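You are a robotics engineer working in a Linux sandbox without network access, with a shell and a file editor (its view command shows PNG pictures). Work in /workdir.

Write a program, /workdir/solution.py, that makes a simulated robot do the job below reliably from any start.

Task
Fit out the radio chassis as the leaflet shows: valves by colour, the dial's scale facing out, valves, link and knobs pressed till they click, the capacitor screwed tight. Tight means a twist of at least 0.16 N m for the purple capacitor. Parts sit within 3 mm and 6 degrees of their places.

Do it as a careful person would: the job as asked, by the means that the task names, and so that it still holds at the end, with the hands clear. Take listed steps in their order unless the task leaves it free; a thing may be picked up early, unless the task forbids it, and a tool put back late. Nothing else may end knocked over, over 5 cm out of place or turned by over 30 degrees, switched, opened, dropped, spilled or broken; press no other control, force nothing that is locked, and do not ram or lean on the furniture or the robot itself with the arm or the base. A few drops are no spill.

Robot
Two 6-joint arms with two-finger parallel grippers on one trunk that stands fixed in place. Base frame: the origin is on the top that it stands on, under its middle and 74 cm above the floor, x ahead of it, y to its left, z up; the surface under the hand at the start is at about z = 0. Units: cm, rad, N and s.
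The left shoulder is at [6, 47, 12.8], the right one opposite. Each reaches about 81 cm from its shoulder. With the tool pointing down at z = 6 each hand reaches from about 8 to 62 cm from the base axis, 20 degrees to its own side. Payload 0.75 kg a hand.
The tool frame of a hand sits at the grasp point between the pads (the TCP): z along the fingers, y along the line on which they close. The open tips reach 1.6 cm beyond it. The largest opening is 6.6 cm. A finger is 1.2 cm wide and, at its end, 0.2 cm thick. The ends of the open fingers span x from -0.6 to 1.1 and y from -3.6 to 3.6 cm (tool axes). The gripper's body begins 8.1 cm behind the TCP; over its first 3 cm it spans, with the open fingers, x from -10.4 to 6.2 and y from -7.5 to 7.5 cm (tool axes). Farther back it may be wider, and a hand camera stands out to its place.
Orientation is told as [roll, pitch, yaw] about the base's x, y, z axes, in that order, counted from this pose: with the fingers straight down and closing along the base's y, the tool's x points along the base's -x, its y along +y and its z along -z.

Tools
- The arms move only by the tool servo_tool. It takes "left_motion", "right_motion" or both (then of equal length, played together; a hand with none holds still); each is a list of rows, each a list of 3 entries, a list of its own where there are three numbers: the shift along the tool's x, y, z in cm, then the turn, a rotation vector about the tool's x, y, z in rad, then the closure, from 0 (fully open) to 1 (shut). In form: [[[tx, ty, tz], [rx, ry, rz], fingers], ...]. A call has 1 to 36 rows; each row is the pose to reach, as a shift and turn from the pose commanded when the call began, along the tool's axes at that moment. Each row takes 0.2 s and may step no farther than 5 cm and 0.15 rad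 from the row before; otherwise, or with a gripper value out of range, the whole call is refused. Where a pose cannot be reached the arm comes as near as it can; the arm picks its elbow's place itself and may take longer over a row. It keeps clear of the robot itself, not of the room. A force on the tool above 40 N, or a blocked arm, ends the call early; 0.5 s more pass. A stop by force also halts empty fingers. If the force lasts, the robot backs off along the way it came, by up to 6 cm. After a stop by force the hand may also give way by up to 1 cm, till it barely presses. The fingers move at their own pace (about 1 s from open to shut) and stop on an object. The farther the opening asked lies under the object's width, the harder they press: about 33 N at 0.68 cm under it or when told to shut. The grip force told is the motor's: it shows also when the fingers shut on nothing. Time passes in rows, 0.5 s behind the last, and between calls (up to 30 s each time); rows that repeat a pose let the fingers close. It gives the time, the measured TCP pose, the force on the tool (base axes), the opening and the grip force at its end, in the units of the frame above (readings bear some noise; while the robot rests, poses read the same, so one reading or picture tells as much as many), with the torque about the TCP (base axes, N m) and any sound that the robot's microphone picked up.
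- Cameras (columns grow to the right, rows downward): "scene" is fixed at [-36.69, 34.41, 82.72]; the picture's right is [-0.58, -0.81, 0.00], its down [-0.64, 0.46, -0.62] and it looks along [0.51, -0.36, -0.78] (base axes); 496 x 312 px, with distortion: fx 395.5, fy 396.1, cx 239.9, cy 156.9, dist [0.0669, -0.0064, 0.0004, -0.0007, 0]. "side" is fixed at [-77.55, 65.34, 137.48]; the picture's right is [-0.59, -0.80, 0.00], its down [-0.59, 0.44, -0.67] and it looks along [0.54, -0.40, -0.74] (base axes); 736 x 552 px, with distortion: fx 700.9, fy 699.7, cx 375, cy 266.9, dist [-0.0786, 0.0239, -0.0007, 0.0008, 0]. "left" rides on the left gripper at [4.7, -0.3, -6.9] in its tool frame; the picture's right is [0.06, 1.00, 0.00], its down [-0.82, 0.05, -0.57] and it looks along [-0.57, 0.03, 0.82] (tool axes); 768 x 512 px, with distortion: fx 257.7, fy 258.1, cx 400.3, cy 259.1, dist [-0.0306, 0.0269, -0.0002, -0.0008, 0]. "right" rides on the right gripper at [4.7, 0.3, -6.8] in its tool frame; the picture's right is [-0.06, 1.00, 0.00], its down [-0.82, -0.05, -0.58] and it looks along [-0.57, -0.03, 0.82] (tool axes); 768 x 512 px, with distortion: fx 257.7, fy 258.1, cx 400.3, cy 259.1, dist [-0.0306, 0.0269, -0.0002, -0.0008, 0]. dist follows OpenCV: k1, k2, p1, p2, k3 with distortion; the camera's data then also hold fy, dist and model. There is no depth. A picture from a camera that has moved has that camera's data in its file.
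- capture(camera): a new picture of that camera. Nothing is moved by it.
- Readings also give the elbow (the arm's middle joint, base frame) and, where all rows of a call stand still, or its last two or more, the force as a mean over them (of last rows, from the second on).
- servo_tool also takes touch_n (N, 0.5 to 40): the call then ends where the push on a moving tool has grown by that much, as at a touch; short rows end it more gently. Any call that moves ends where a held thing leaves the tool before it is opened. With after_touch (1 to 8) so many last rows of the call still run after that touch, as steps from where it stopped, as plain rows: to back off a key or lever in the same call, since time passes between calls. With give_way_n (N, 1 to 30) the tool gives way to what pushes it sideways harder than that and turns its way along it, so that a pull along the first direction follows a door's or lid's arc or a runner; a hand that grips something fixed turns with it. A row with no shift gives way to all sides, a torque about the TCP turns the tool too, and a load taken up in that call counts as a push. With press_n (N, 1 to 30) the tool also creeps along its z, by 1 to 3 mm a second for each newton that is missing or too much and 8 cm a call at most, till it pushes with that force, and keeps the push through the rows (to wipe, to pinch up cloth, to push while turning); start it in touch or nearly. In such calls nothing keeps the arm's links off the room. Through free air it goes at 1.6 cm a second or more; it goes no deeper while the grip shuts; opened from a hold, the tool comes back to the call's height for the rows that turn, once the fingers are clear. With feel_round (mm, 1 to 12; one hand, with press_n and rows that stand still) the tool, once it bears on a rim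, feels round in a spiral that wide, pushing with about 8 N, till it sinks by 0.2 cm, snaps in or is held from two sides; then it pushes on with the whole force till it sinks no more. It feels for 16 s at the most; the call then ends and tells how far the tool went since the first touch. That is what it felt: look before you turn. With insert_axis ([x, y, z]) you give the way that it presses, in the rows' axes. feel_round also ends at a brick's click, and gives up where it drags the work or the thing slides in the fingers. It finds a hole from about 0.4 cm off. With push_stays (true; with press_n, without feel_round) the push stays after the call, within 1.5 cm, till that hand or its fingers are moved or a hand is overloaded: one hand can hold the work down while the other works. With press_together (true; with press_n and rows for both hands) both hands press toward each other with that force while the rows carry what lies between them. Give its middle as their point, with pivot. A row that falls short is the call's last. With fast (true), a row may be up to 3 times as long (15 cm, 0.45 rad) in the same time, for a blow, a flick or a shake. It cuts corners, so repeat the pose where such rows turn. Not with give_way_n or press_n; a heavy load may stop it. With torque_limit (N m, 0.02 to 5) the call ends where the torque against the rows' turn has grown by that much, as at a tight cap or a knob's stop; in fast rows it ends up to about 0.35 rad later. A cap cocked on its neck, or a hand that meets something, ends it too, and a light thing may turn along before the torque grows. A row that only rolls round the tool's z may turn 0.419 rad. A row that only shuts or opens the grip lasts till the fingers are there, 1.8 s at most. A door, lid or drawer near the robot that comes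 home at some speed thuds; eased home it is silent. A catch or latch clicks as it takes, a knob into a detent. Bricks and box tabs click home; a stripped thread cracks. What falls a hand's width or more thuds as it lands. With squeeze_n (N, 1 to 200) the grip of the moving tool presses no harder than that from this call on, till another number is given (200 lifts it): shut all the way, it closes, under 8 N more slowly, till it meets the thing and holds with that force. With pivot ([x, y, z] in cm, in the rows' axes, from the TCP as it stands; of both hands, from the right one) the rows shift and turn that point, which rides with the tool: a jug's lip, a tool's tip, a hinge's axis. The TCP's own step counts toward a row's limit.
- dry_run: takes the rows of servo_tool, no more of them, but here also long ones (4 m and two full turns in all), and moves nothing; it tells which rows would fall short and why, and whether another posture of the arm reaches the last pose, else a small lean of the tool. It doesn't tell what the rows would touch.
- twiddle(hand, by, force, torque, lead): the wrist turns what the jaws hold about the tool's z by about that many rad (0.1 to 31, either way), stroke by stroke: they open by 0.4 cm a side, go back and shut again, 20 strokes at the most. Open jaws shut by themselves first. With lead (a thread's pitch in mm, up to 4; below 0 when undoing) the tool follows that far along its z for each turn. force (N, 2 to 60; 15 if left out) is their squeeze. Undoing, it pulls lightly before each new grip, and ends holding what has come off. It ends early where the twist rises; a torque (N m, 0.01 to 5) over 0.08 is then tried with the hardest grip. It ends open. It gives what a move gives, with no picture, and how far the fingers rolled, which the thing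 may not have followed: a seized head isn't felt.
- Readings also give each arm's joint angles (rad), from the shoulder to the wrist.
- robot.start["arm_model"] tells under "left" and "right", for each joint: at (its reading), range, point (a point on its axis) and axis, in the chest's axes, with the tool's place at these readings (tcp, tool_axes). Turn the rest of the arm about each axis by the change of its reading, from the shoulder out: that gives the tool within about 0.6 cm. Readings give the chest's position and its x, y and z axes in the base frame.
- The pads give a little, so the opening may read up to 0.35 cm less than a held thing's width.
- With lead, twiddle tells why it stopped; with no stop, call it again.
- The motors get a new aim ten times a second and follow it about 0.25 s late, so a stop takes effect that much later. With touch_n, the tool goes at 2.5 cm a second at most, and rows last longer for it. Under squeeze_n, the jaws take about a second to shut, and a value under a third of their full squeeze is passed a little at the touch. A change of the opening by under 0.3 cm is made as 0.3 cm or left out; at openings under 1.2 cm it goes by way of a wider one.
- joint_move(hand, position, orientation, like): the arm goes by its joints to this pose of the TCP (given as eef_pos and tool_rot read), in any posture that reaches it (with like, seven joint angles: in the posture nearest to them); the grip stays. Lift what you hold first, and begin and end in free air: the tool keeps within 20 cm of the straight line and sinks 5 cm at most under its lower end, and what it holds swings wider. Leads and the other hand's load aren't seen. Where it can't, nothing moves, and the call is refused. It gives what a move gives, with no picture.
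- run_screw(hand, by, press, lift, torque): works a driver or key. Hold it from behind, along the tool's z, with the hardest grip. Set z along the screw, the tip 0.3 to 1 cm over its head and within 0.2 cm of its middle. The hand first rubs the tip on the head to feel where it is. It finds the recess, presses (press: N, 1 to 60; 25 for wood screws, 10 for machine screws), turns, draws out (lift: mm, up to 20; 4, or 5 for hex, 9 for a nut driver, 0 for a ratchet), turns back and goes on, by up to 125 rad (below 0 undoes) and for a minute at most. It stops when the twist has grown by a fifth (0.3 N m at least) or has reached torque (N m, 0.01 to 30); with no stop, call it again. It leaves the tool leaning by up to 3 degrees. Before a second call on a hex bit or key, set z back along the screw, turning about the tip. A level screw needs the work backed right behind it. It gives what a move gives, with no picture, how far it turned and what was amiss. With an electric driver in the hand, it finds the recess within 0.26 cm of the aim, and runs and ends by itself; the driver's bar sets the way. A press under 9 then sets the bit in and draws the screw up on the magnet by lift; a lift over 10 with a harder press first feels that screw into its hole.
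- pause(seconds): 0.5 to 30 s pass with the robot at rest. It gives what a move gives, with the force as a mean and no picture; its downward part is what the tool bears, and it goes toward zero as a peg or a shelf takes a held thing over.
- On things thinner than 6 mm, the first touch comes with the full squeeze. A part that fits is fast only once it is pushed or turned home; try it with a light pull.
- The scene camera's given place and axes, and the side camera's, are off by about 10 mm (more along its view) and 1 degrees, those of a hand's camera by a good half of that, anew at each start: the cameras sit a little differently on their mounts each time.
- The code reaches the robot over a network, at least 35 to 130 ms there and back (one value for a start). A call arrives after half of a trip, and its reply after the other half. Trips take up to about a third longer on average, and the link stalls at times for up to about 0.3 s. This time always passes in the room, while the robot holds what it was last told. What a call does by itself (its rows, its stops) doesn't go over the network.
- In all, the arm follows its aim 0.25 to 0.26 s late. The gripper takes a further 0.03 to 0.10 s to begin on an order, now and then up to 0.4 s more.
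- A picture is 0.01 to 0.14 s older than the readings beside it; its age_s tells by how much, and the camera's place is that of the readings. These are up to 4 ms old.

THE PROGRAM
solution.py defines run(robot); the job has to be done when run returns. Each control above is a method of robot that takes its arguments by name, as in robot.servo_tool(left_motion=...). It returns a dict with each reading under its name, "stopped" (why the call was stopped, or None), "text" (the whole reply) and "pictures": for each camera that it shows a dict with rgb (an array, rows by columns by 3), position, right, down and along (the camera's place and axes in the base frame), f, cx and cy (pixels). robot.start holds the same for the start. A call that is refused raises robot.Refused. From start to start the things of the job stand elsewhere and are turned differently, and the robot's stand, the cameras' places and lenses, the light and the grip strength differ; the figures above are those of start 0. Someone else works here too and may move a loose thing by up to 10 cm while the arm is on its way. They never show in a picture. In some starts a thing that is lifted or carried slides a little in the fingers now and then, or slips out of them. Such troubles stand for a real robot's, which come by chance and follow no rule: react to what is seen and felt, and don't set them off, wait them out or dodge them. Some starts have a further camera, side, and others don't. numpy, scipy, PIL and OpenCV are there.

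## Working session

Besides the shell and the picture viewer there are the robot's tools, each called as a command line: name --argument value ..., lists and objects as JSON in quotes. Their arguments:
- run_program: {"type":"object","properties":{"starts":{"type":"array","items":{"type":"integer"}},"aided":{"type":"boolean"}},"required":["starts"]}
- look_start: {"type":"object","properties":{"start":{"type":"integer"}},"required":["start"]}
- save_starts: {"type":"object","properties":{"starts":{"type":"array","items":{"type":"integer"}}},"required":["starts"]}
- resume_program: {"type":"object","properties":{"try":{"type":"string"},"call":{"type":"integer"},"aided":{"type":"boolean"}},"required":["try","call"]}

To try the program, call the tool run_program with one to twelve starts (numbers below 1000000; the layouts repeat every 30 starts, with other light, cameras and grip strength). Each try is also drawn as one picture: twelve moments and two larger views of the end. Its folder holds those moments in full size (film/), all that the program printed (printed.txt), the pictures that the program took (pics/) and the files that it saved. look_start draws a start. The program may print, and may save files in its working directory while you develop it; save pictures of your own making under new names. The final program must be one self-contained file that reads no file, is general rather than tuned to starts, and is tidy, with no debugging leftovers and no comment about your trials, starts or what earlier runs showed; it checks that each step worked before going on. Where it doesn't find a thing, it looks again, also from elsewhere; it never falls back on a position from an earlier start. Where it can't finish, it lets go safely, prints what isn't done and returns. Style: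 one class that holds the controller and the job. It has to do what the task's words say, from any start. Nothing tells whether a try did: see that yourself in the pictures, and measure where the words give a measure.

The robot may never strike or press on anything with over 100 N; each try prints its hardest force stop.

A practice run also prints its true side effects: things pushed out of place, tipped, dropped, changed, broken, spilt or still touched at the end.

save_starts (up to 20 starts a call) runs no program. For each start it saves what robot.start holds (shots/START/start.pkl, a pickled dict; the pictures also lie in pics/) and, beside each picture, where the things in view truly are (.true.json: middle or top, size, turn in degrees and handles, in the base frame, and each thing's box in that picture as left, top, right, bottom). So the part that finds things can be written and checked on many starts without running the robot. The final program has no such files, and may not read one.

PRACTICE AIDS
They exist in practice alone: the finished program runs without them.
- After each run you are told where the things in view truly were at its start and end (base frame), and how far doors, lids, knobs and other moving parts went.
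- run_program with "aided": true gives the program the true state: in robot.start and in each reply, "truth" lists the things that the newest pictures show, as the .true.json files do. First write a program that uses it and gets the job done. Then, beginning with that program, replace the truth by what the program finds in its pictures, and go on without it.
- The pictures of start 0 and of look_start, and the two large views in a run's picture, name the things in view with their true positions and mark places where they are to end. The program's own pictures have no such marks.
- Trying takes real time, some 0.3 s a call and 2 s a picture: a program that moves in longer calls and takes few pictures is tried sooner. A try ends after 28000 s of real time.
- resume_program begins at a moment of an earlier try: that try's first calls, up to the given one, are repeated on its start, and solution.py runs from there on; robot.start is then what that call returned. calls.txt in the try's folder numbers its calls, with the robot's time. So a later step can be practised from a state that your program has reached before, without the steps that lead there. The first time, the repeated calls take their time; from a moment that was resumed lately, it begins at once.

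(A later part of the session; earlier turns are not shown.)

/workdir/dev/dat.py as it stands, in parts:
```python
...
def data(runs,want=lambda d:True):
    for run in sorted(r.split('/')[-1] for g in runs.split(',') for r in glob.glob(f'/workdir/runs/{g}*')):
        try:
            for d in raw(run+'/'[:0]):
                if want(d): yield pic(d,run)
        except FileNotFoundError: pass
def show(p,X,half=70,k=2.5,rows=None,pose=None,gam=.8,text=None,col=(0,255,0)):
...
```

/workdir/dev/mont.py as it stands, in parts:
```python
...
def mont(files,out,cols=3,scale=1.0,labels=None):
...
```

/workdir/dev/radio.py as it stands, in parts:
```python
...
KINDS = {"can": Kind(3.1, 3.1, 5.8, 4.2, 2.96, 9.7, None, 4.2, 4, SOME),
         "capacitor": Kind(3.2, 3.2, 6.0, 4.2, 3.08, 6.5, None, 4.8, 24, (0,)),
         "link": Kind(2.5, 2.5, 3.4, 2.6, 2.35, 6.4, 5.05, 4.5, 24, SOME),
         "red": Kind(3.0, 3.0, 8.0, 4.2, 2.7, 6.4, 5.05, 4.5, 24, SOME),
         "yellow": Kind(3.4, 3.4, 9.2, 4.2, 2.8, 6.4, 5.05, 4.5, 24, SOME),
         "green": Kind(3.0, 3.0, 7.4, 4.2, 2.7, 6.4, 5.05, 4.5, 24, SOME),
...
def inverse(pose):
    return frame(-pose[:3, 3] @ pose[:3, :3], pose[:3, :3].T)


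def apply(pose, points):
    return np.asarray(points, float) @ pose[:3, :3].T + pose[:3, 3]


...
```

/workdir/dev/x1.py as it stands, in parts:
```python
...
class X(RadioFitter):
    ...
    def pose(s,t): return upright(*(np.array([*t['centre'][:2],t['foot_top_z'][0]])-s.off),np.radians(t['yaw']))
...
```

```bash
cd /workdir; grep -E "MOVED|TROUBLE|LOOK|LYING|STOP|END|slot|seat False|sink False|twists" runs/015_start*/say.txt | sed 's/runs\/015_//; s/\/say.txt//' | cut -c1-230
```

```text
start10:      sink False to 4.4 off [-0.03 -0.04] z 4.85
start10:   seat False [-0.03 -0.04  0.65] force [-0.3, -0.9, 11.3]
start10:   STOP 239 stopped in row 19 (right hand): the torque grew by the amount asked; the commanded pose is now the measured one
start10:   twists [0.01, 0.0, -0.07, 0.01, 0.0, 0.02, 0.01, -0.12, -0.12, 0.01, 0.02, 0.03, 0.02, 0.01, 0.19, 0.23, 0.29, 0.28, 0.33, 0.33, 0.37, 0.01]
start10:   MOVED shield False [-14.   15.4   0. ] [-13.8  20.5   0. ]
start10:TROUBLE 468 Lost('moved') gap 5.21
start10:LOOK shield 1 Lost('moved')
start10:      slot True [-0.11 -0.08  1.85] ([12.4, 7.9, 8.9], [6.1, 11.8], 1)
start10:END t 857.5 calls 647 cpu 24.416744539 fitted 14
start13:      sink False to 4.4 off [-0.1   0.09] z 4.87
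start13:   seat False [-0.1   0.09  0.67] force [0.3, -0.3, 7.0]
start13:   STOP 156 stopped in row 1 (right hand): the held thing left the tool; the commanded pose is now the measured one
start13:TROUBLE 156 Trouble('stopped in row 1 (right hand): the held thing left the tool; the commanded pose is now the measured one') gap 0.0
start13:LOOK capacitor 1 Trouble('stopped in row 1 (right hand): the held thing left the tool; the commanded pose is now the measured one')
start13:LYING {'name': 'purple capacitor', 'centre': [36.3, -35.7, 1.6], 'size': [3.2, 3.2, 6.0], 'yaw': -147.0, 'tilt': 90, 'foot_top_z': [-0.6, 3.8]}
start13:LYING {'name': 'purple capacitor', 'centre': [36.3, -35.7, 1.6], 'size': [3.2, 3.2, 6.0], 'yaw': -147.0, 'tilt': 90, 'foot_top_z': [-0.6, 3.8]}
start13:LYING {'name': 'purple capacitor', 'centre': [36.3, -35.7, 1.6], 'size': [3.2, 3.2, 6.0], 'yaw': -147.0, 'tilt': 90, 'foot_top_z': [-0.6, 3.8]}
start13:LYING {'name': 'purple capacitor', 'centre': [36.5, -35.0, 2.4], 'size': [3.2, 3.2, 6.0], 'yaw': -114.0, 'tilt': 72, 'foot_top_z': [-0.6, 5.3]}
start13:LOOK capacitor 2 Lost('no capacitor is in sight')
start13:LYING {'name': 'purple capacitor', 'centre': [36.3, -35.7, 1.6], 'size': [3.2, 3.2, 6.0], 'yaw': -147.0, 'tilt': 90, 'foot_top_z': [-0.6, 3.8]}
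start13:LYING {'name': 'purple capacitor', 'centre': [36.3, -35.7, 1.6], 'size': [3.2, 3.2, 6.0], 'yaw': -147.0, 'tilt': 90, 'foot_top_z': [-0.6, 3.8]}
start13:LYING {'name': 'purple capacitor', 'centre': [36.3, -35.7, 1.6], 'size': [3.2, 3.2, 6.0], 'yaw': -147.0, 'tilt': 90, 'foot_top_z': [-0.6, 3.8]}
start13:LOOK capacitor 3 Lost('no capacitor is in sight')
start13:LYING {'name': 'purple capacitor', 'centre': [36.3, -35.7, 1.6], 'size': [3.2, 3.2, 6.0], 'yaw': -147.0, 'tilt': 90, 'foot_top_z': [-0.6, 3.8]}
start13:LYING {'name': 'purple capacitor', 'centre': [36.3, -35.7, 1.6], 'size': [3.2, 3.2, 6.0], 'yaw': -147.0, 'tilt': 90, 'foot_top_z': [-0.6, 3.8]}
start13:LYING {'name': 'purple capacitor', 'centre': [36.3, -35.7, 1.6], 'size': [3.2, 3.2, 6.0], 'yaw': -147.0, 'tilt': 90, 'foot_top_z': [-0.6, 3.8]}
start13:LOOK capacitor 4 Lost('no capacitor is in sight')
start13:LYING {'name': 'purple capacitor', 'centre': [36.3, -35.7, 1.6], 'size': [3.2, 3.2, 6.0], 'yaw': -147.0, 'tilt': 90, 'foot_top_z': [-0.6, 3.8]}
start13:LYING {'name': 'purple capacitor', 'centre': [36.3, -35.7, 1.6], 'size': [3.2, 3.2, 6.0], 'yaw': -147.0, 'tilt': 90, 'foot_top_z': [-0.6, 3.8]}
start13:LYING {'name': 'purple capacitor', 'centre': [36.3, -35.7, 1.6], 'size': [3.2, 3.2, 6.0], 'yaw': -147.0, 'tilt': 90, 'foot_top_z': [-0.6, 3.8]}
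start13:LOOK capacitor 5 Lost('no capacitor is in sight')
start13:LYING {'name': 'purple capacitor', 'centre': [36.3, -35.7, 1.6], 'size': [3.2, 3.2, 6.0], 'yaw': -147.0, 'tilt': 90, 'foot_top_z': [-0.6, 3.8]}
start13:LYING {'name': 'purple capacitor', 'centre': [36.3, -35.7, 1.6], 'size': [3.2, 3.2, 6.0], 'yaw': -147.0, 'tilt': 90, 'foot_top_z': [-0.6, 3.8]}
start13:LYING {'name': 'purple capacitor', 'centre': [36.3, -35.7, 1.6], 'size': [3.2, 3.2, 6.0], 'yaw': -147.0, 'tilt': 90, 'foot_top_z': [-0.6, 3.8]}
start13:LOOK capacitor 6 Lost('no capacitor is in sight')
start13:LYING {'name': 'purple capacitor', 'centre': [36.3, -35.7, 1.6], 'size': [3.2, 3.2, 6.0], 'yaw': -147.0, 'tilt': 90, 'foot_top_z': [-0.6, 3.8]}
start13:LYING {'name': 'purple capacitor', 'centre': [36.3, -35.7, 1.6], 'size': [3.2, 3.2, 6.0], 'yaw': -147.0, 'tilt': 90, 'foot_top_z': [-0.6, 3.8]}
start13:LYING {'name': 'purple capacitor', 'centre': [36.3, -35.7, 1.6], 'size': [3.2, 3.2, 6.0], 'yaw': -147.0, 'tilt': 90, 'foot_top_z': [-0.6, 3.8]}
start13:END t 290.1 calls 195 cpu 10.078844998 fitted 2
start16:   STOP 169 stopped in row 17 (right hand): the torque grew by the amount asked; the commanded pose is now the measured one
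start16:   twists [0.03, 0.0, -0.13, -0.04, 0.0, -0.01, 0.02, -0.02, -0.01, 0.24, 0.25, 0.31, 0.23, 0.29, 0.27, 0.33, 0.31, 0.34, 0.32, 0.34, 0.4, 0.11]
start16:   MOVED shield False [-7.1 28.3  0. ] [-15.4  27.4   0. ]
start16:TROUBLE 387 Lost('moved') gap 5.18
start16:LOOK shield 1 Lost('moved')
start16:      slot True [-0.08 -0.11  1.78] ([12.4, 7.9, 8.7], [5.9, 11.6], 1)
start16:END t 778.9 calls 563 cpu 22.994034697 fitted 14
start19:      sink False to 4.4 off [-0.06  0.22] z 4.88
start19:   seat False [-0.06  0.22  0.68] force [-0.9, -0.8, 7.6]
start19:   STOP 206 stopped in row 18 (right hand): the torque grew by the amount asked; the commanded pose is now the measured one
start19:   twists [-0.02, -0.01, 0.03, -0.02, -0.01, 0.0, 0.01, -0.16, -0.01, -0.03, -0.04, 0.01, 0.22, 0.25, 0.26, 0.33, 0.3, 0.32, 0.34, 0.32, 0.45, 0.13]
start19:      sink False to 5.05 off [ 0.08 -0.26] z 5.59
start19:   seat False [ 0.08 -0.26  1.09] force [0.0, -1.2, 1.9]
start19:      slot True [ 0.   -0.02  1.82] ([12.4, 7.9, 8.8], [6.0, 11.6], 0)
start19:TROUBLE 566 Lost('the knob is not in the fingers') gap 0.0
start19:LOOK knob 1 Lost('the knob is not in the fingers')
start19:TROUBLE 607 Lost('the knob is not in the fingers') gap 0.0
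start19:LOOK knob 2 Lost('the knob is not in the fingers')
start19:TROUBLE 648 Lost('the knob is not in the fingers') gap 0.0
start19:LOOK knob 3 Lost('the knob is not in the fingers')
start19:TROUBLE 689 Lost('the knob is not in the fingers') gap 0.0
start19:LOOK knob 4 Lost('the knob is not in the fingers')
start19:TROUBLE 730 Lost('the knob is not in the fingers') gap 0.0
start19:LOOK knob 5 Lost('the knob is not in the fingers')
start19:TROUBLE 771 Lost('the knob is not in the fingers') gap 0.0
start19:LOOK knob 6 Lost('the knob is not in the fingers')
start19:END t 949.7 calls 780 cpu 28.821281726 fitted 13
start23:   MOVED can False [ 10.8 -30.3   0. ] [ 14.2 -23.8   0. ]
start23:TROUBLE 44 Lost('moved') gap 4.51
start23:LOOK can 1 Lost('moved')
start23:   STOP 248 stopped in row 20 (left hand): the torque grew by the amount asked; the commanded pose is now the measured one
start23:   twists [0.01, 0.03, 0.05, 0.01, -0.05, -0.02, -0.03, -0.03, 0.02, -0.01, -0.03, 0.24, 0.21, 0.23, 0.25, 0.28, 0.32, 0.33, 0.3, 0.3, 0.45, 0.1]
start23:      slot True [-0.01  0.05  1.74] ([12.5, 18.0, 8.4], [5.6, 11.2], 1)
start23:   seat False [ 0.09 -0.01  0.94] force [-0.4, -1.5, 8.1]
start23:END t 888.2 calls 647 cpu 26.253141115 fitted 14
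start27:   STOP 172 stopped in row 16 (right hand): the torque grew by the amount asked; the commanded pose is now the measured one
start27:   twists [0.0, 0.04, 0.0, -0.09, -0.03, -0.05, -0.01, -0.03, 0.0, 0.15, 0.22, 0.23, 0.25, 0.24, 0.32, 0.33, 0.29, 0.34, 0.34, 0.34, 0.47, 0.09]
start27:      slot True [-0.05 -0.01  2.01] ([12.3, 7.9, 8.9], [6.1, 11.8], 1)
start27:END t 804.0 calls 547 cpu 22.943156171 fitted 14
start3:      sink False to 4.4 off [ 0.09 -0.11] z 4.88
start3:   seat False [ 0.09 -0.11  0.68] force [-1.2, 1.3, 16.2]
start3:   STOP 242 stopped in row 18 (left hand): the torque grew by the amount asked; the commanded pose is now the measured one
start3:   twists [-0.02, 0.01, -0.04, 0.01, -0.02, -0.14, -0.13, 0.02, -0.01, 0.01, 0.02, 0.0, 0.21, 0.27, 0.28, 0.3, 0.31, 0.32, 0.32, 0.31, 0.45, 0.12]
start3:      slot True [ 0.02 -0.06  1.98] ([12.4, 17.9, 8.9], [6.0, 11.8], 2)
start3:END t 857.7 calls 607 cpu 23.642383366 fitted 14
start4:   MOVED capacitor False [  8.1 -40.6   0. ] [  3.3 -37.7   0. ]
start4:TROUBLE 140 Lost('moved') gap 4.47
start4:LOOK capacitor 1 Lost('moved')
start4:   STOP 209 stopped in row 17 (right hand): the torque grew by the amount asked; the commanded pose is now the measured one
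start4:   twists [0.01, 0.03, 0.0, -0.01, 0.02, 0.0, -0.1, -0.06, 0.01, 0.04, 0.0, 0.22, 0.26, 0.3, 0.27, 0.33, 0.34, 0.34, 0.32, 0.35, 0.42, 0.15]
start4:      slot True [ 0.05 -0.06  1.89] ([12.4, 7.9, 8.8], [6.0, 11.6], 0)
start4:END t 839.2 calls 582 cpu 22.580974014 fitted 14
start7:   STOP 220 stopped in row 18 (right hand): the torque grew by the amount asked; the commanded pose is now the measured one
start7:   twists [-0.03, 0.07, 0.0, -0.01, 0.01, 0.01, 0.03, 0.01, -0.21, -0.15, -0.04, 0.0, 0.02, 0.18, 0.32, 0.31, 0.32, 0.31, 0.33, 0.3, 0.4, 0.11]
start7:   STOP 292 stopped in row 2 (left hand): the force on the tool passed its limit at 40 N (the readings are from after the stop); the commanded pose is now the mea
start7:      slot True [-0.05 -0.09  1.84] ([12.4, 7.9, 8.8], [6.1, 11.6], 0)
start7:END t 824.6 calls 609 cpu 24.326685159 fitted 14
start8:   STOP 182 stopped in row 18 (right hand): the torque grew by the amount asked; the commanded pose is now the measured one
start8:   twists [-0.05, -0.02, 0.0, -0.01, -0.13, -0.11, -0.02, 0.03, 0.02, -0.01, -0.01, 0.24, 0.26, 0.27, 0.32, 0.29, 0.35, 0.34, 0.33, 0.29, 0.44, 0.13]
start8:      slot True [ 0.01 -0.04  1.93] ([12.4, 7.9, 8.4], [5.6, 11.2], 1)
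start8:      sink False to 4.4 off [0.03 0.07] z 5.64
start8:   seat False [0.03 0.07 1.44] force [-0.8, -7.2, 2.6]
start8:      slot True [-0.01 -0.13  1.99] ([12.5, 7.9, 8.9], [6.1, 11.8], 1)
start8:   seat False [0.07 0.21 0.88] force [0.5, 4.1, 7.9]
start8:END t 812.0 calls 573 cpu 21.144280501 fitted 14
```

```bash
cd /workdir; sed -n 1,400p runs/015_start13/say.txt | grep -v LYING | sed -n 18,70p | cut -c1-200; echo; sed -n 150,160p runs/015_start13/calls.txt | cut -c1-250; echo; grep -h "held lifted" runs/015_start*/say.txt | cut -c1-120 | awk '{print}' | sort | head -0; python - <<'E'
import re,glob
import numpy as np
for f in sorted(glob.glob('/workdir/runs/015_start*/say.txt')):
    name=None
    for l in open(f):
        if l.startswith('PLAN'): name=l.split()[1]
        m=re.match(r'\s+held (\w+) true-est in tool \[(.*?)\] tilt (\d+)',l)
        if m:
            v=np.array(m[2].split(),float)
            if abs(v).max()>0.55 or int(m[3])>4: print(f.split('/')[-2],name,m[1],v,m[3])
E
```

```text
   refer 165 0.82 shift [ 0.05  0.06 -0.07] rot [-0.1   0.21 -0.01]
   HOME can [0. 0. 0.] yaw -90.0 tilt 0
STEP 1 can call 96
PLAN can right lean 0.38 yaw 4/90 cost 2.8 from [  8.2 -24.    0. ] call 99 t 166 cpu 0.2/8
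   held lifted true-est in tool [ 0.08 -0.07  0.02] tilt 0 gap 2.98 true [  8.1 -24.2   5.1]
   refer 55 0.85 shift [-0.01  0.07  0.22] rot [0.22 0.23 0.04]
   held over true-est in tool [ 0.27 -0.02 -0.17] tilt 1 gap 2.98 true [ 6.8  6.4 10.1]
   refer 41 0.73 shift [-0.01 -0.02 -0.09] rot [0.01 0.03 0.09]
   held over true-est in tool [-0.05  0.04 -0.06] tilt 0 gap 2.98 true [6.7 6.6 9.7]
      sink False to 4.4 off [-0.1   0.09] z 4.87
   seat False [-0.1   0.09  0.67] force [0.3, -0.3, 7.0]
   refer 44 0.79 shift [-0.   -0.01 -0.03] rot [0.05 0.09 0.02]
   held over true-est in tool [-0.02 -0.08 -0.08] tilt 1 gap 2.98 true [6.8 6.5 9.8]
      sink True to 4.4 off [0.01 0.04] z 4.37
      press 4 [0.03 0.04 0.06] [1.7, 2.4, 8.6]
   seat True [0.03 0.04 0.06] force [1.7, 2.4, 8.6]
   refer 54 0.77 shift [ 0.03 -0.02  0.  ] rot [-0.    0.03 -0.02]
   HOME can [0. 0. 0.] yaw 0.0 tilt 0
STEP 2 capacitor call 140
PLAN capacitor right lean -0.00 yaw 20/75 cost 0.6 from [ 19.9 -39.1   0. ] call 142 t 216 cpu 0.1/9
   held lifted true-est in tool [0.74 4.65 5.64] tilt 72 gap 2.74 true [ 17.5 -35.   -0.6]
   STOP 156 stopped in row 1 (right hand): the held thing left the tool; the commanded pose is now the measured one
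TROUBLE 156 Trouble('stopped in row 1 (right hand): the held thing left the tool; the commanded pose is now the measured one') gap 0.0
LOOK capacitor 1 Trouble('stopped in row 1 (right hand): the held thing left the tool; the commanded pose is now the measured one')
LOOK capacitor 2 Lost('no capacitor is in sight')
LOOK capacitor 3 Lost('no capacitor is in sight')
LOOK capacitor 4 Lost('no capacitor is in sight')
LOOK capacitor 5 Lost('no capacitor is in sight')
LOOK capacitor 6 Lost('no capacitor is in sight')
END t 290.1 calls 195 cpu 10.078844998 fitted 2

150 229.0 s servo_tool
151 229.0 s capture
152 230.2 s servo_tool
153 231.8 s servo_tool
154 232.7 s servo_tool
155 232.8 s capture
156 234.0 s servo_tool
157 235.5 s servo_tool
158 237.3 s servo_tool
159 240.3 s servo_tool
160 240.3 s capture

015_start10 yellow over [ 0.57  0.06 -0.01] 1
015_start13 capacitor lifted [0.74 4.65 5.64] 72
015_start19 capacitor lifted [0.01 0.03 1.07] 0
015_start19 capacitor over [ 0.17 -0.12  1.01] 0
015_start19 green lifted [ 0.17 -0.02  0.56] 1
015_start23 knob lifted [-0.23 -0.15 -0.01] 6
015_start7 dial over [ 0.09 -0.08  0.56] 1
```

```bash
cd /workdir; ls runs/015_start13 runs/015_start13/film; cat runs/015_start13/printed.txt | head; grep -n -A12 "STEP 13" runs/015_start19/say.txt | cut -c1-200; sed -n 555,567p runs/015_start19/calls.txt | cut -c1-300
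```

```text
runs/015_start13:
calls.txt
data.pkl
film
film.png
pics
printed.txt
say.txt
solution.py
state.pkl

runs/015_start13/film:
00_0s.png
01_24s.png
02_41s.png
03_64s.png
04_88s.png
05_107s.png
06_126s.png
07_151s.png
08_186s.png
09_223s.png
10_248s.png
11_290s.png
Stopped: no capacitor is in sight. Not fitted: capacitor, link, white, blue, green, yellow, red, shield, dial, knob, knob, knob.
206:STEP 13 knob call 544
207-PLAN knob right lean -0.30 yaw 106/-120 cost 3.5 from [ -8.  -34.3   0. ] call 551 t 757 cpu 0.7/22
208-TROUBLE 566 Lost('the knob is not in the fingers') gap 0.0
209-LOOK knob 1 Lost('the knob is not in the fingers')
210-PLAN knob right lean 0.40 yaw -74/60 cost 4.1 from [ -8.  -34.3   0. ] call 593 t 792 cpu 0.9/23
211-TROUBLE 607 Lost('the knob is not in the fingers') gap 0.0
212-LOOK knob 2 Lost('the knob is not in the fingers')
213-PLAN knob right lean 0.40 yaw -74/60 cost 4.1 from [ -8.  -34.3   0. ] call 634 t 823 cpu 1.0/24
214-TROUBLE 648 Lost('the knob is not in the fingers') gap 0.0
215-LOOK knob 3 Lost('the knob is not in the fingers')
216-PLAN knob right lean 0.40 yaw -74/60 cost 4.1 from [ -8.  -34.3   0. ] call 675 t 854 cpu 0.9/26
217-TROUBLE 689 Lost('the knob is not in the fingers') gap 0.0
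218-LOOK knob 4 Lost('the knob is not in the fingers')
555 767.8 s capture
556 769.9 s servo_tool
557 770.7 s servo_tool
558 771.4 s servo_tool
559 772.2 s servo_tool
560 773.0 s servo_tool
561 773.0 s capture
562 773.8 s servo_tool
563 774.5 s servo_tool
564 775.3 s servo_tool
565 776.0 s servo_tool
566 777.6 s servo_tool
567 779.1 s servo_tool
```

```bash
cd /workdir/dev; cat mont.py; cat > a1.py <<'E'
from dat import *
o=[]
for p in data('015_start13',lambda d:d['n'] in range(143,162)):
    print(p.n,p.tag,p.gap,(p.pose@inverse(p.cam))[:3,3],[ (t['centre'],t['tilt']) for t in p.truth if 'capac' in t['name']])
    o.append(np.ascontiguousarray(p.rgb[::-1,::-1,::-1]).astype(np.uint8))
for p in data('015_start19',lambda d:d['n'] in (555,561,602)):
    print(p.n,p.tag,p.gap,(p.pose@inverse(p.cam))[:3,3],p.guess[:3,3],[ (t['centre'],t['tilt']) for t in p.truth if 'knob' in t['name']])
    o.append(np.ascontiguousarray(p.rgb[::-1,::-1,::-1]).astype(np.uint8))
o=[cv2.resize(x,None,fx=.66,fy=.66) for x in o]
while len(o)%3: o.append(0*o[0])
cv2.imwrite('../v/a.png',np.vstack([np.hstack(o[i:i+3]) for i in range(0,len(o),3)]))
E
python a1.py
```

```text
import sys,cv2,numpy as np
def mont(files,out,cols=3,scale=1.0,labels=None):
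    ims=[cv2.imread(f) if isinstance(f,str) else f for f in files]
    h=max(i.shape[0] for i in ims); w=max(i.shape[1] for i in ims)
    rows=(len(ims)+cols-1)//cols
    M=np.zeros((rows*h,cols*w,3),np.uint8)
    for k,i in enumerate(ims):
        r,c=divmod(k,cols); M[r*h:r*h+i.shape[0],c*w:c*w+i.shape[1]]=i
        if labels: cv2.putText(M,str(labels[k]),(c*w+4,r*h+18),0,0.6,(0,255,255),2)
    if scale!=1: M=cv2.resize(M,None,fx=scale,fy=scale,interpolation=cv2.INTER_AREA if scale<1 else cv2.INTER_CUBIC)
    cv2.imwrite(out,M)
if __name__=='__main__':
    mont(sys.argv[4:],sys.argv[1],int(sys.argv[2]),float(sys.argv[3]),labels=[f.split('/')[-1][:-4] if 'shots' not in f else f.split('/')[1] for f in sys.argv[4:]])
145 close 4.49 [ 19.74 -39.16  10.06] [([38.9, -39.1, 3.0], 0)]
151 low 4.49 [ 19.9  -39.06   5.07] [([38.9, -39.1, 3.0], 0)]
155 held 2.74 [ 19.86 -39.11  10.15] [([36.5, -35.0, 2.4], 72)]
160 survey 4.61 [  7.44 -29.08  22.33] [([36.3, -35.7, 1.6], 90)]
555 close 4.32 [ -7.93 -33.83   6.94] [ -8.  -34.3   0. ] [([12.8, -8.2, 5.7], 0), ([12.8, -3.0, 5.7], 0), ([11.0, -34.3, 1.0], 0)]
561 low 4.32 [ -8.12 -33.76   4.26] [ -8.  -34.3   0. ] [([12.8, -8.2, 5.7], 0), ([12.8, -3.0, 5.7], 0), ([11.0, -34.3, 1.0], 0)]
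602 low 4.32 [ -7.98 -34.32   4.65] [ -8.  -34.3   0. ] [([12.8, -8.2, 5.7], 0), ([12.8, -3.0, 5.7], 0), ([11.0, -34.3, 1.0], 0)]
```

View /workdir/v/a.png

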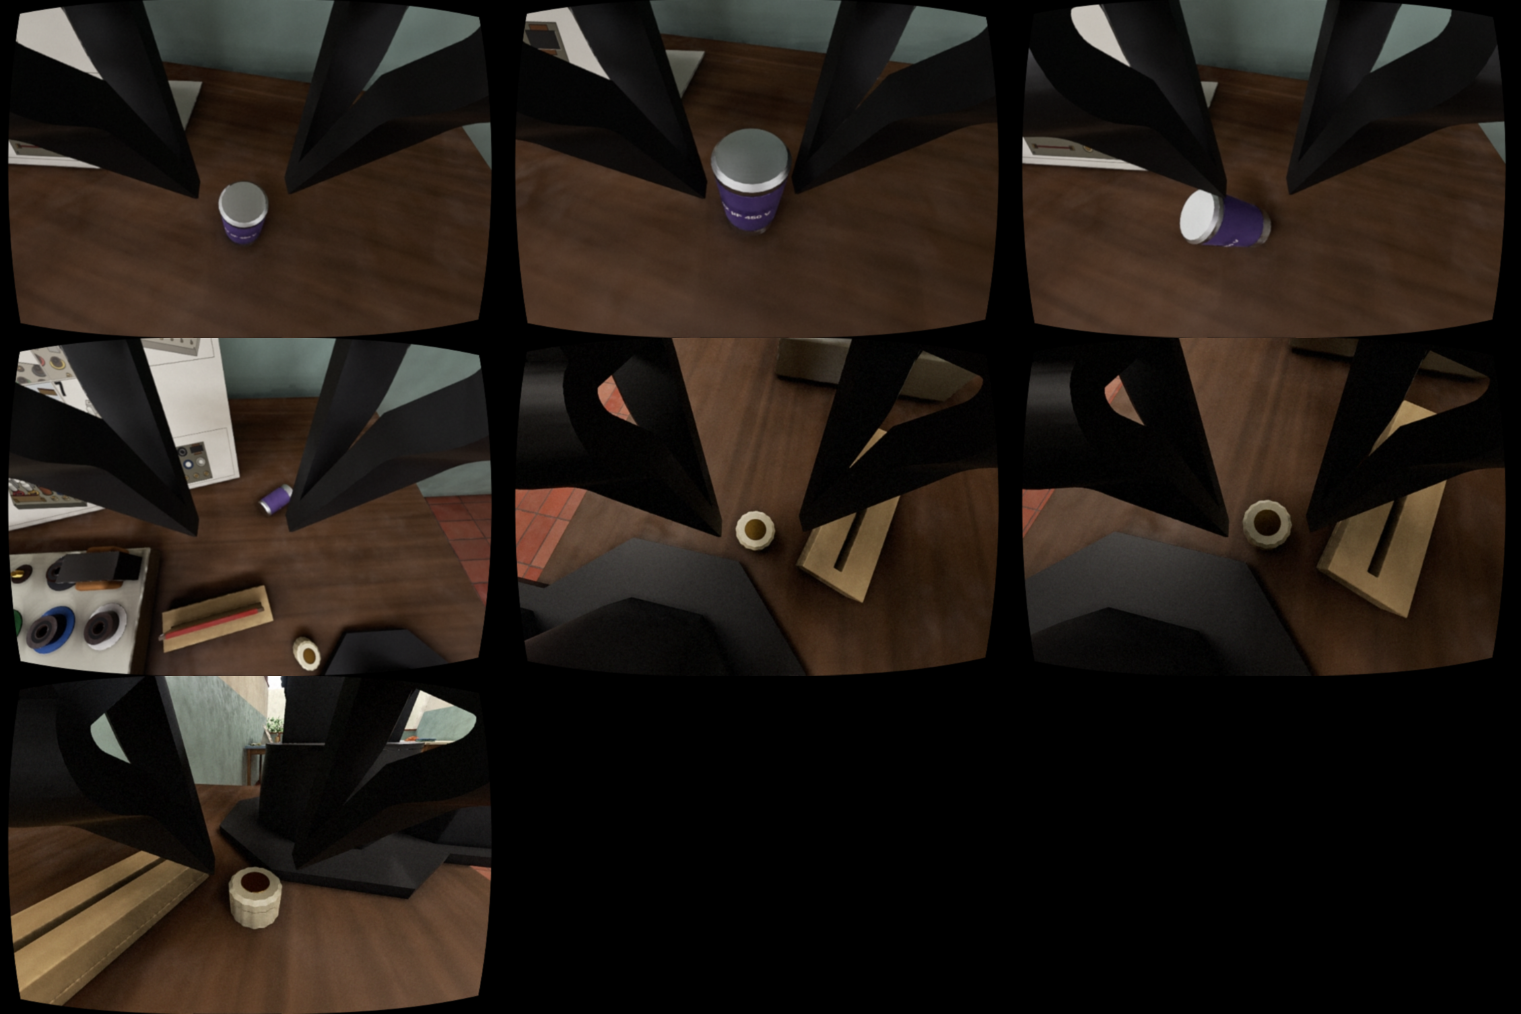

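```bash
cd /workdir/dev; cat > a2.py <<'E'
from dat import *
o=[]
for r in sys.argv[1:]:
  for p in data(r,lambda d:d['tag']=='survey' and d['n']<45):
    o.append(np.ascontiguousarray(p.rgb[::-1,::-1,::-1]).astype(np.uint8))
o=[cv2.resize(x,None,fx=.8,fy=.8,interpolation=cv2.INTER_AREA) for x in o]
mont(o,'../v/a.png',3)
E
python a2.py 015_start10 015_start16
```

```text
(no output)
```

View /workdir/v/a.png

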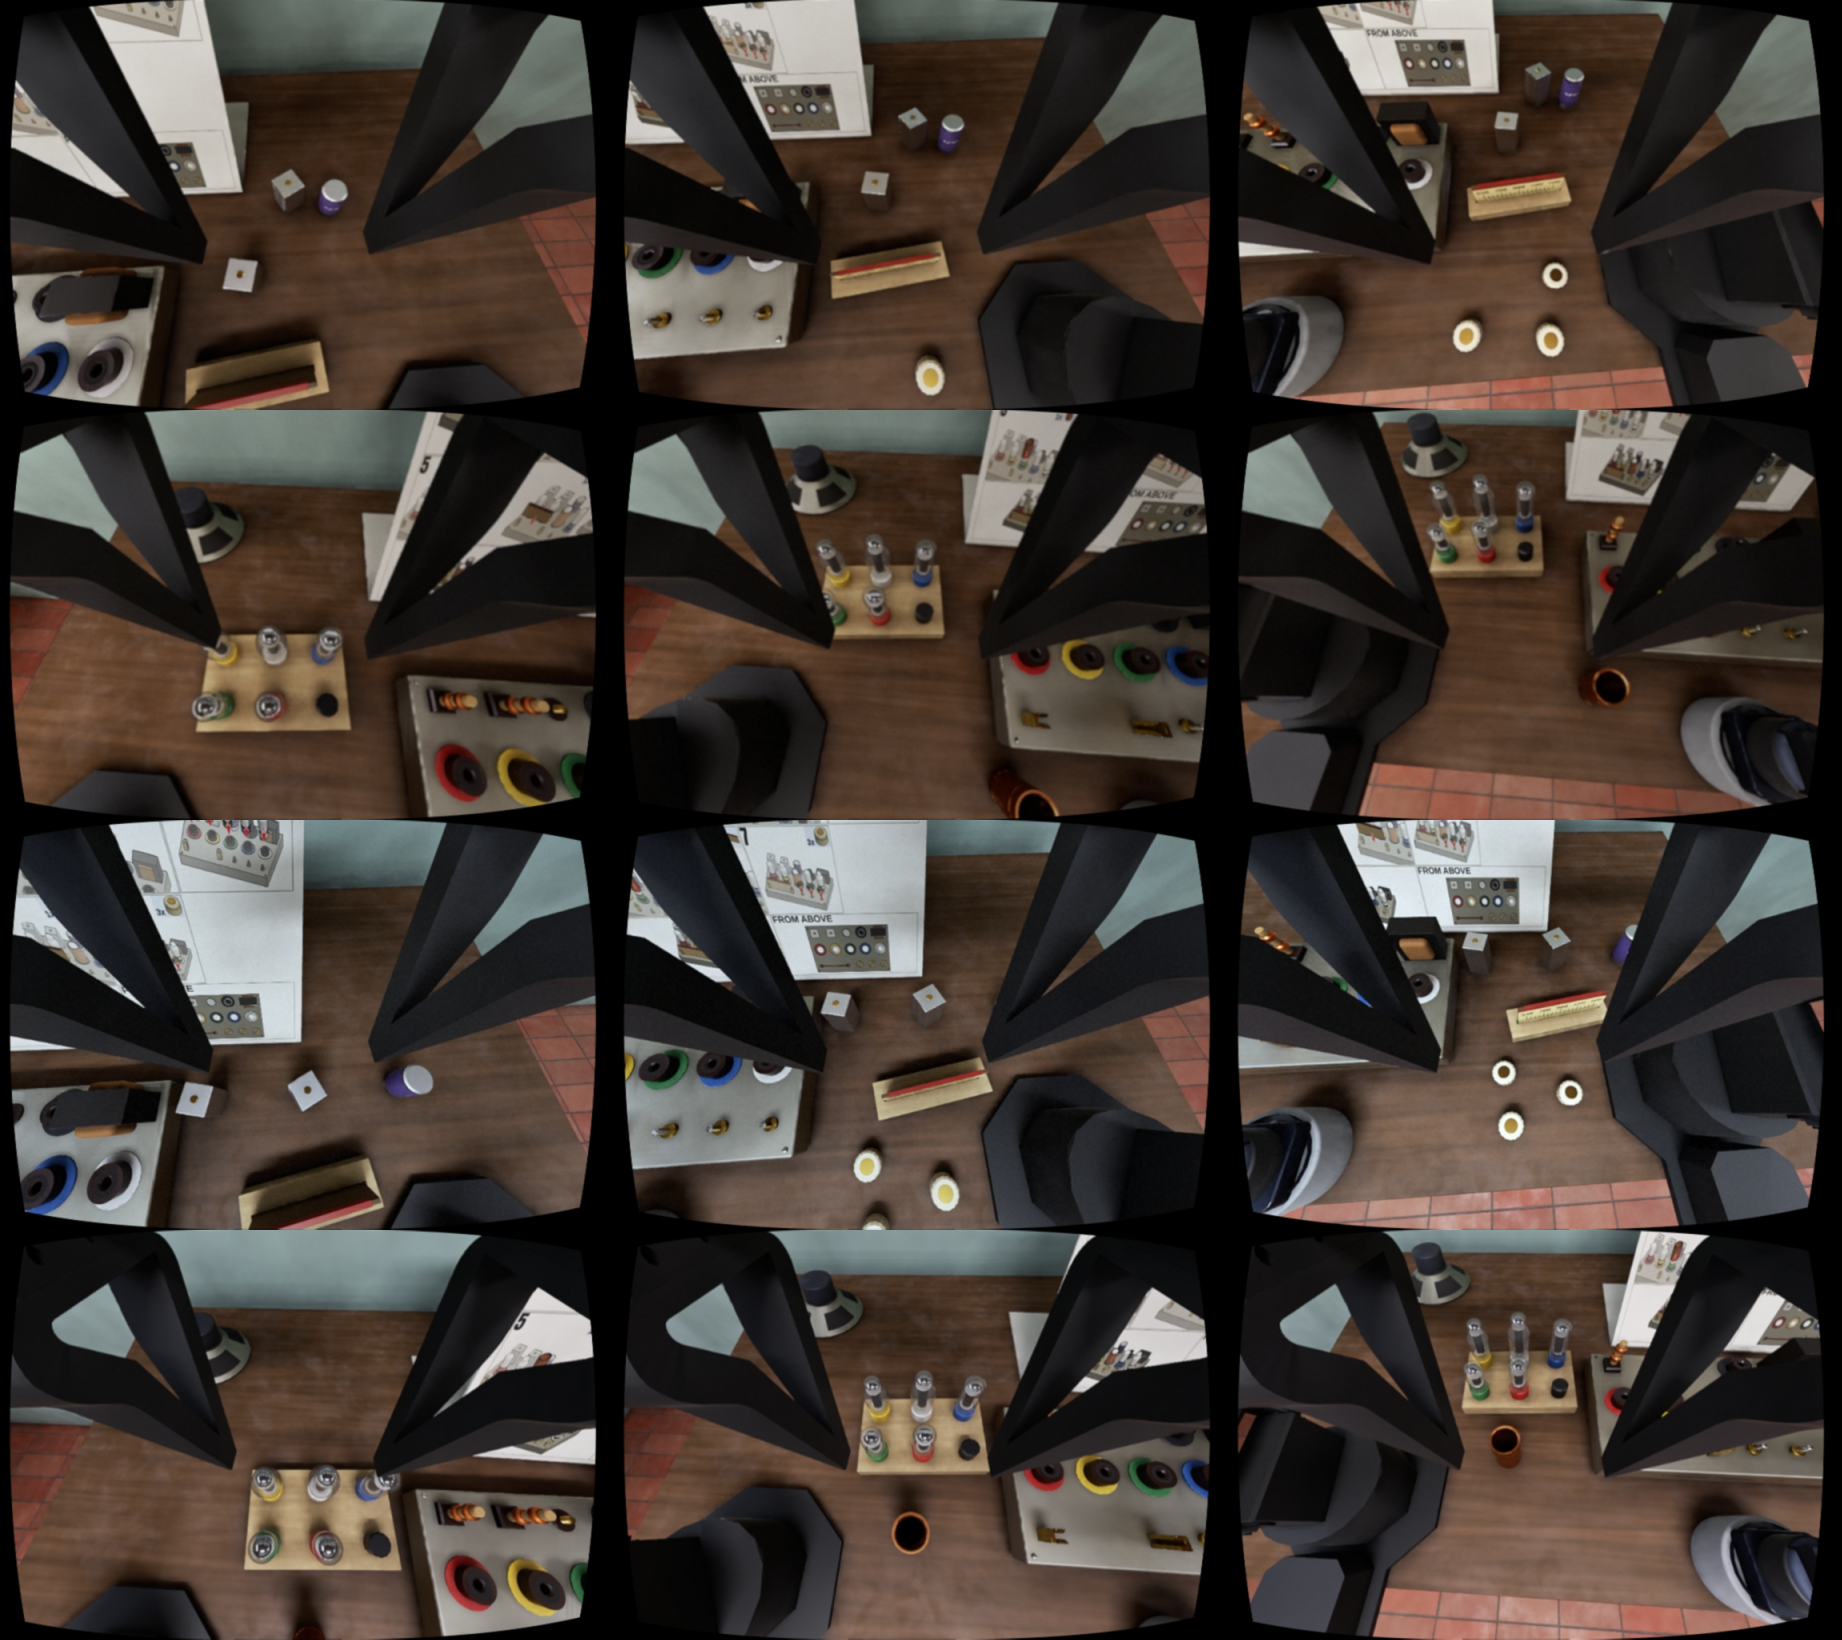

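```bash
cd /workdir/dev; cat > a3.py <<'E'
from dat import *
run=sys.argv[1]; kinds=sys.argv[2].split(',')
D={}
for p in data(run,lambda d:d.get('name') in kinds):
    D.setdefault((p.name,p.tag),p)
o=[]
for k in kinds:
    for tag in ('close','low','held','over','home'):
        p=D.get((k,tag))
        o.append(show(p,apply(p.guess,(0,0,KINDS[k].height/2)),half=120 if k!='dial' else 240,k=1.5 if k!='dial' else .75,text=f'{k} {tag}'))
mont(o,'../v/a.png',5)
E
python a3.py 015_start10 can,capacitor,link,white,green; cp ../v/a.png ../v/b.png; python a3.py 015_start10 yellow,shield,dial,knob
```

```text
Traceback (most recent call last):
  File "/workdir/dev/a3.py", line 10, in <module>
    o.append(show(p,apply(p.guess,(0,0,KINDS[k].height/2)),half=120 if k!='dial' else 240,k=1.5 if k!='dial' else .75,text=f'{k} {tag}'))
                          ^^^^^^^
AttributeError: 'NoneType' object has no attribute 'guess'
```

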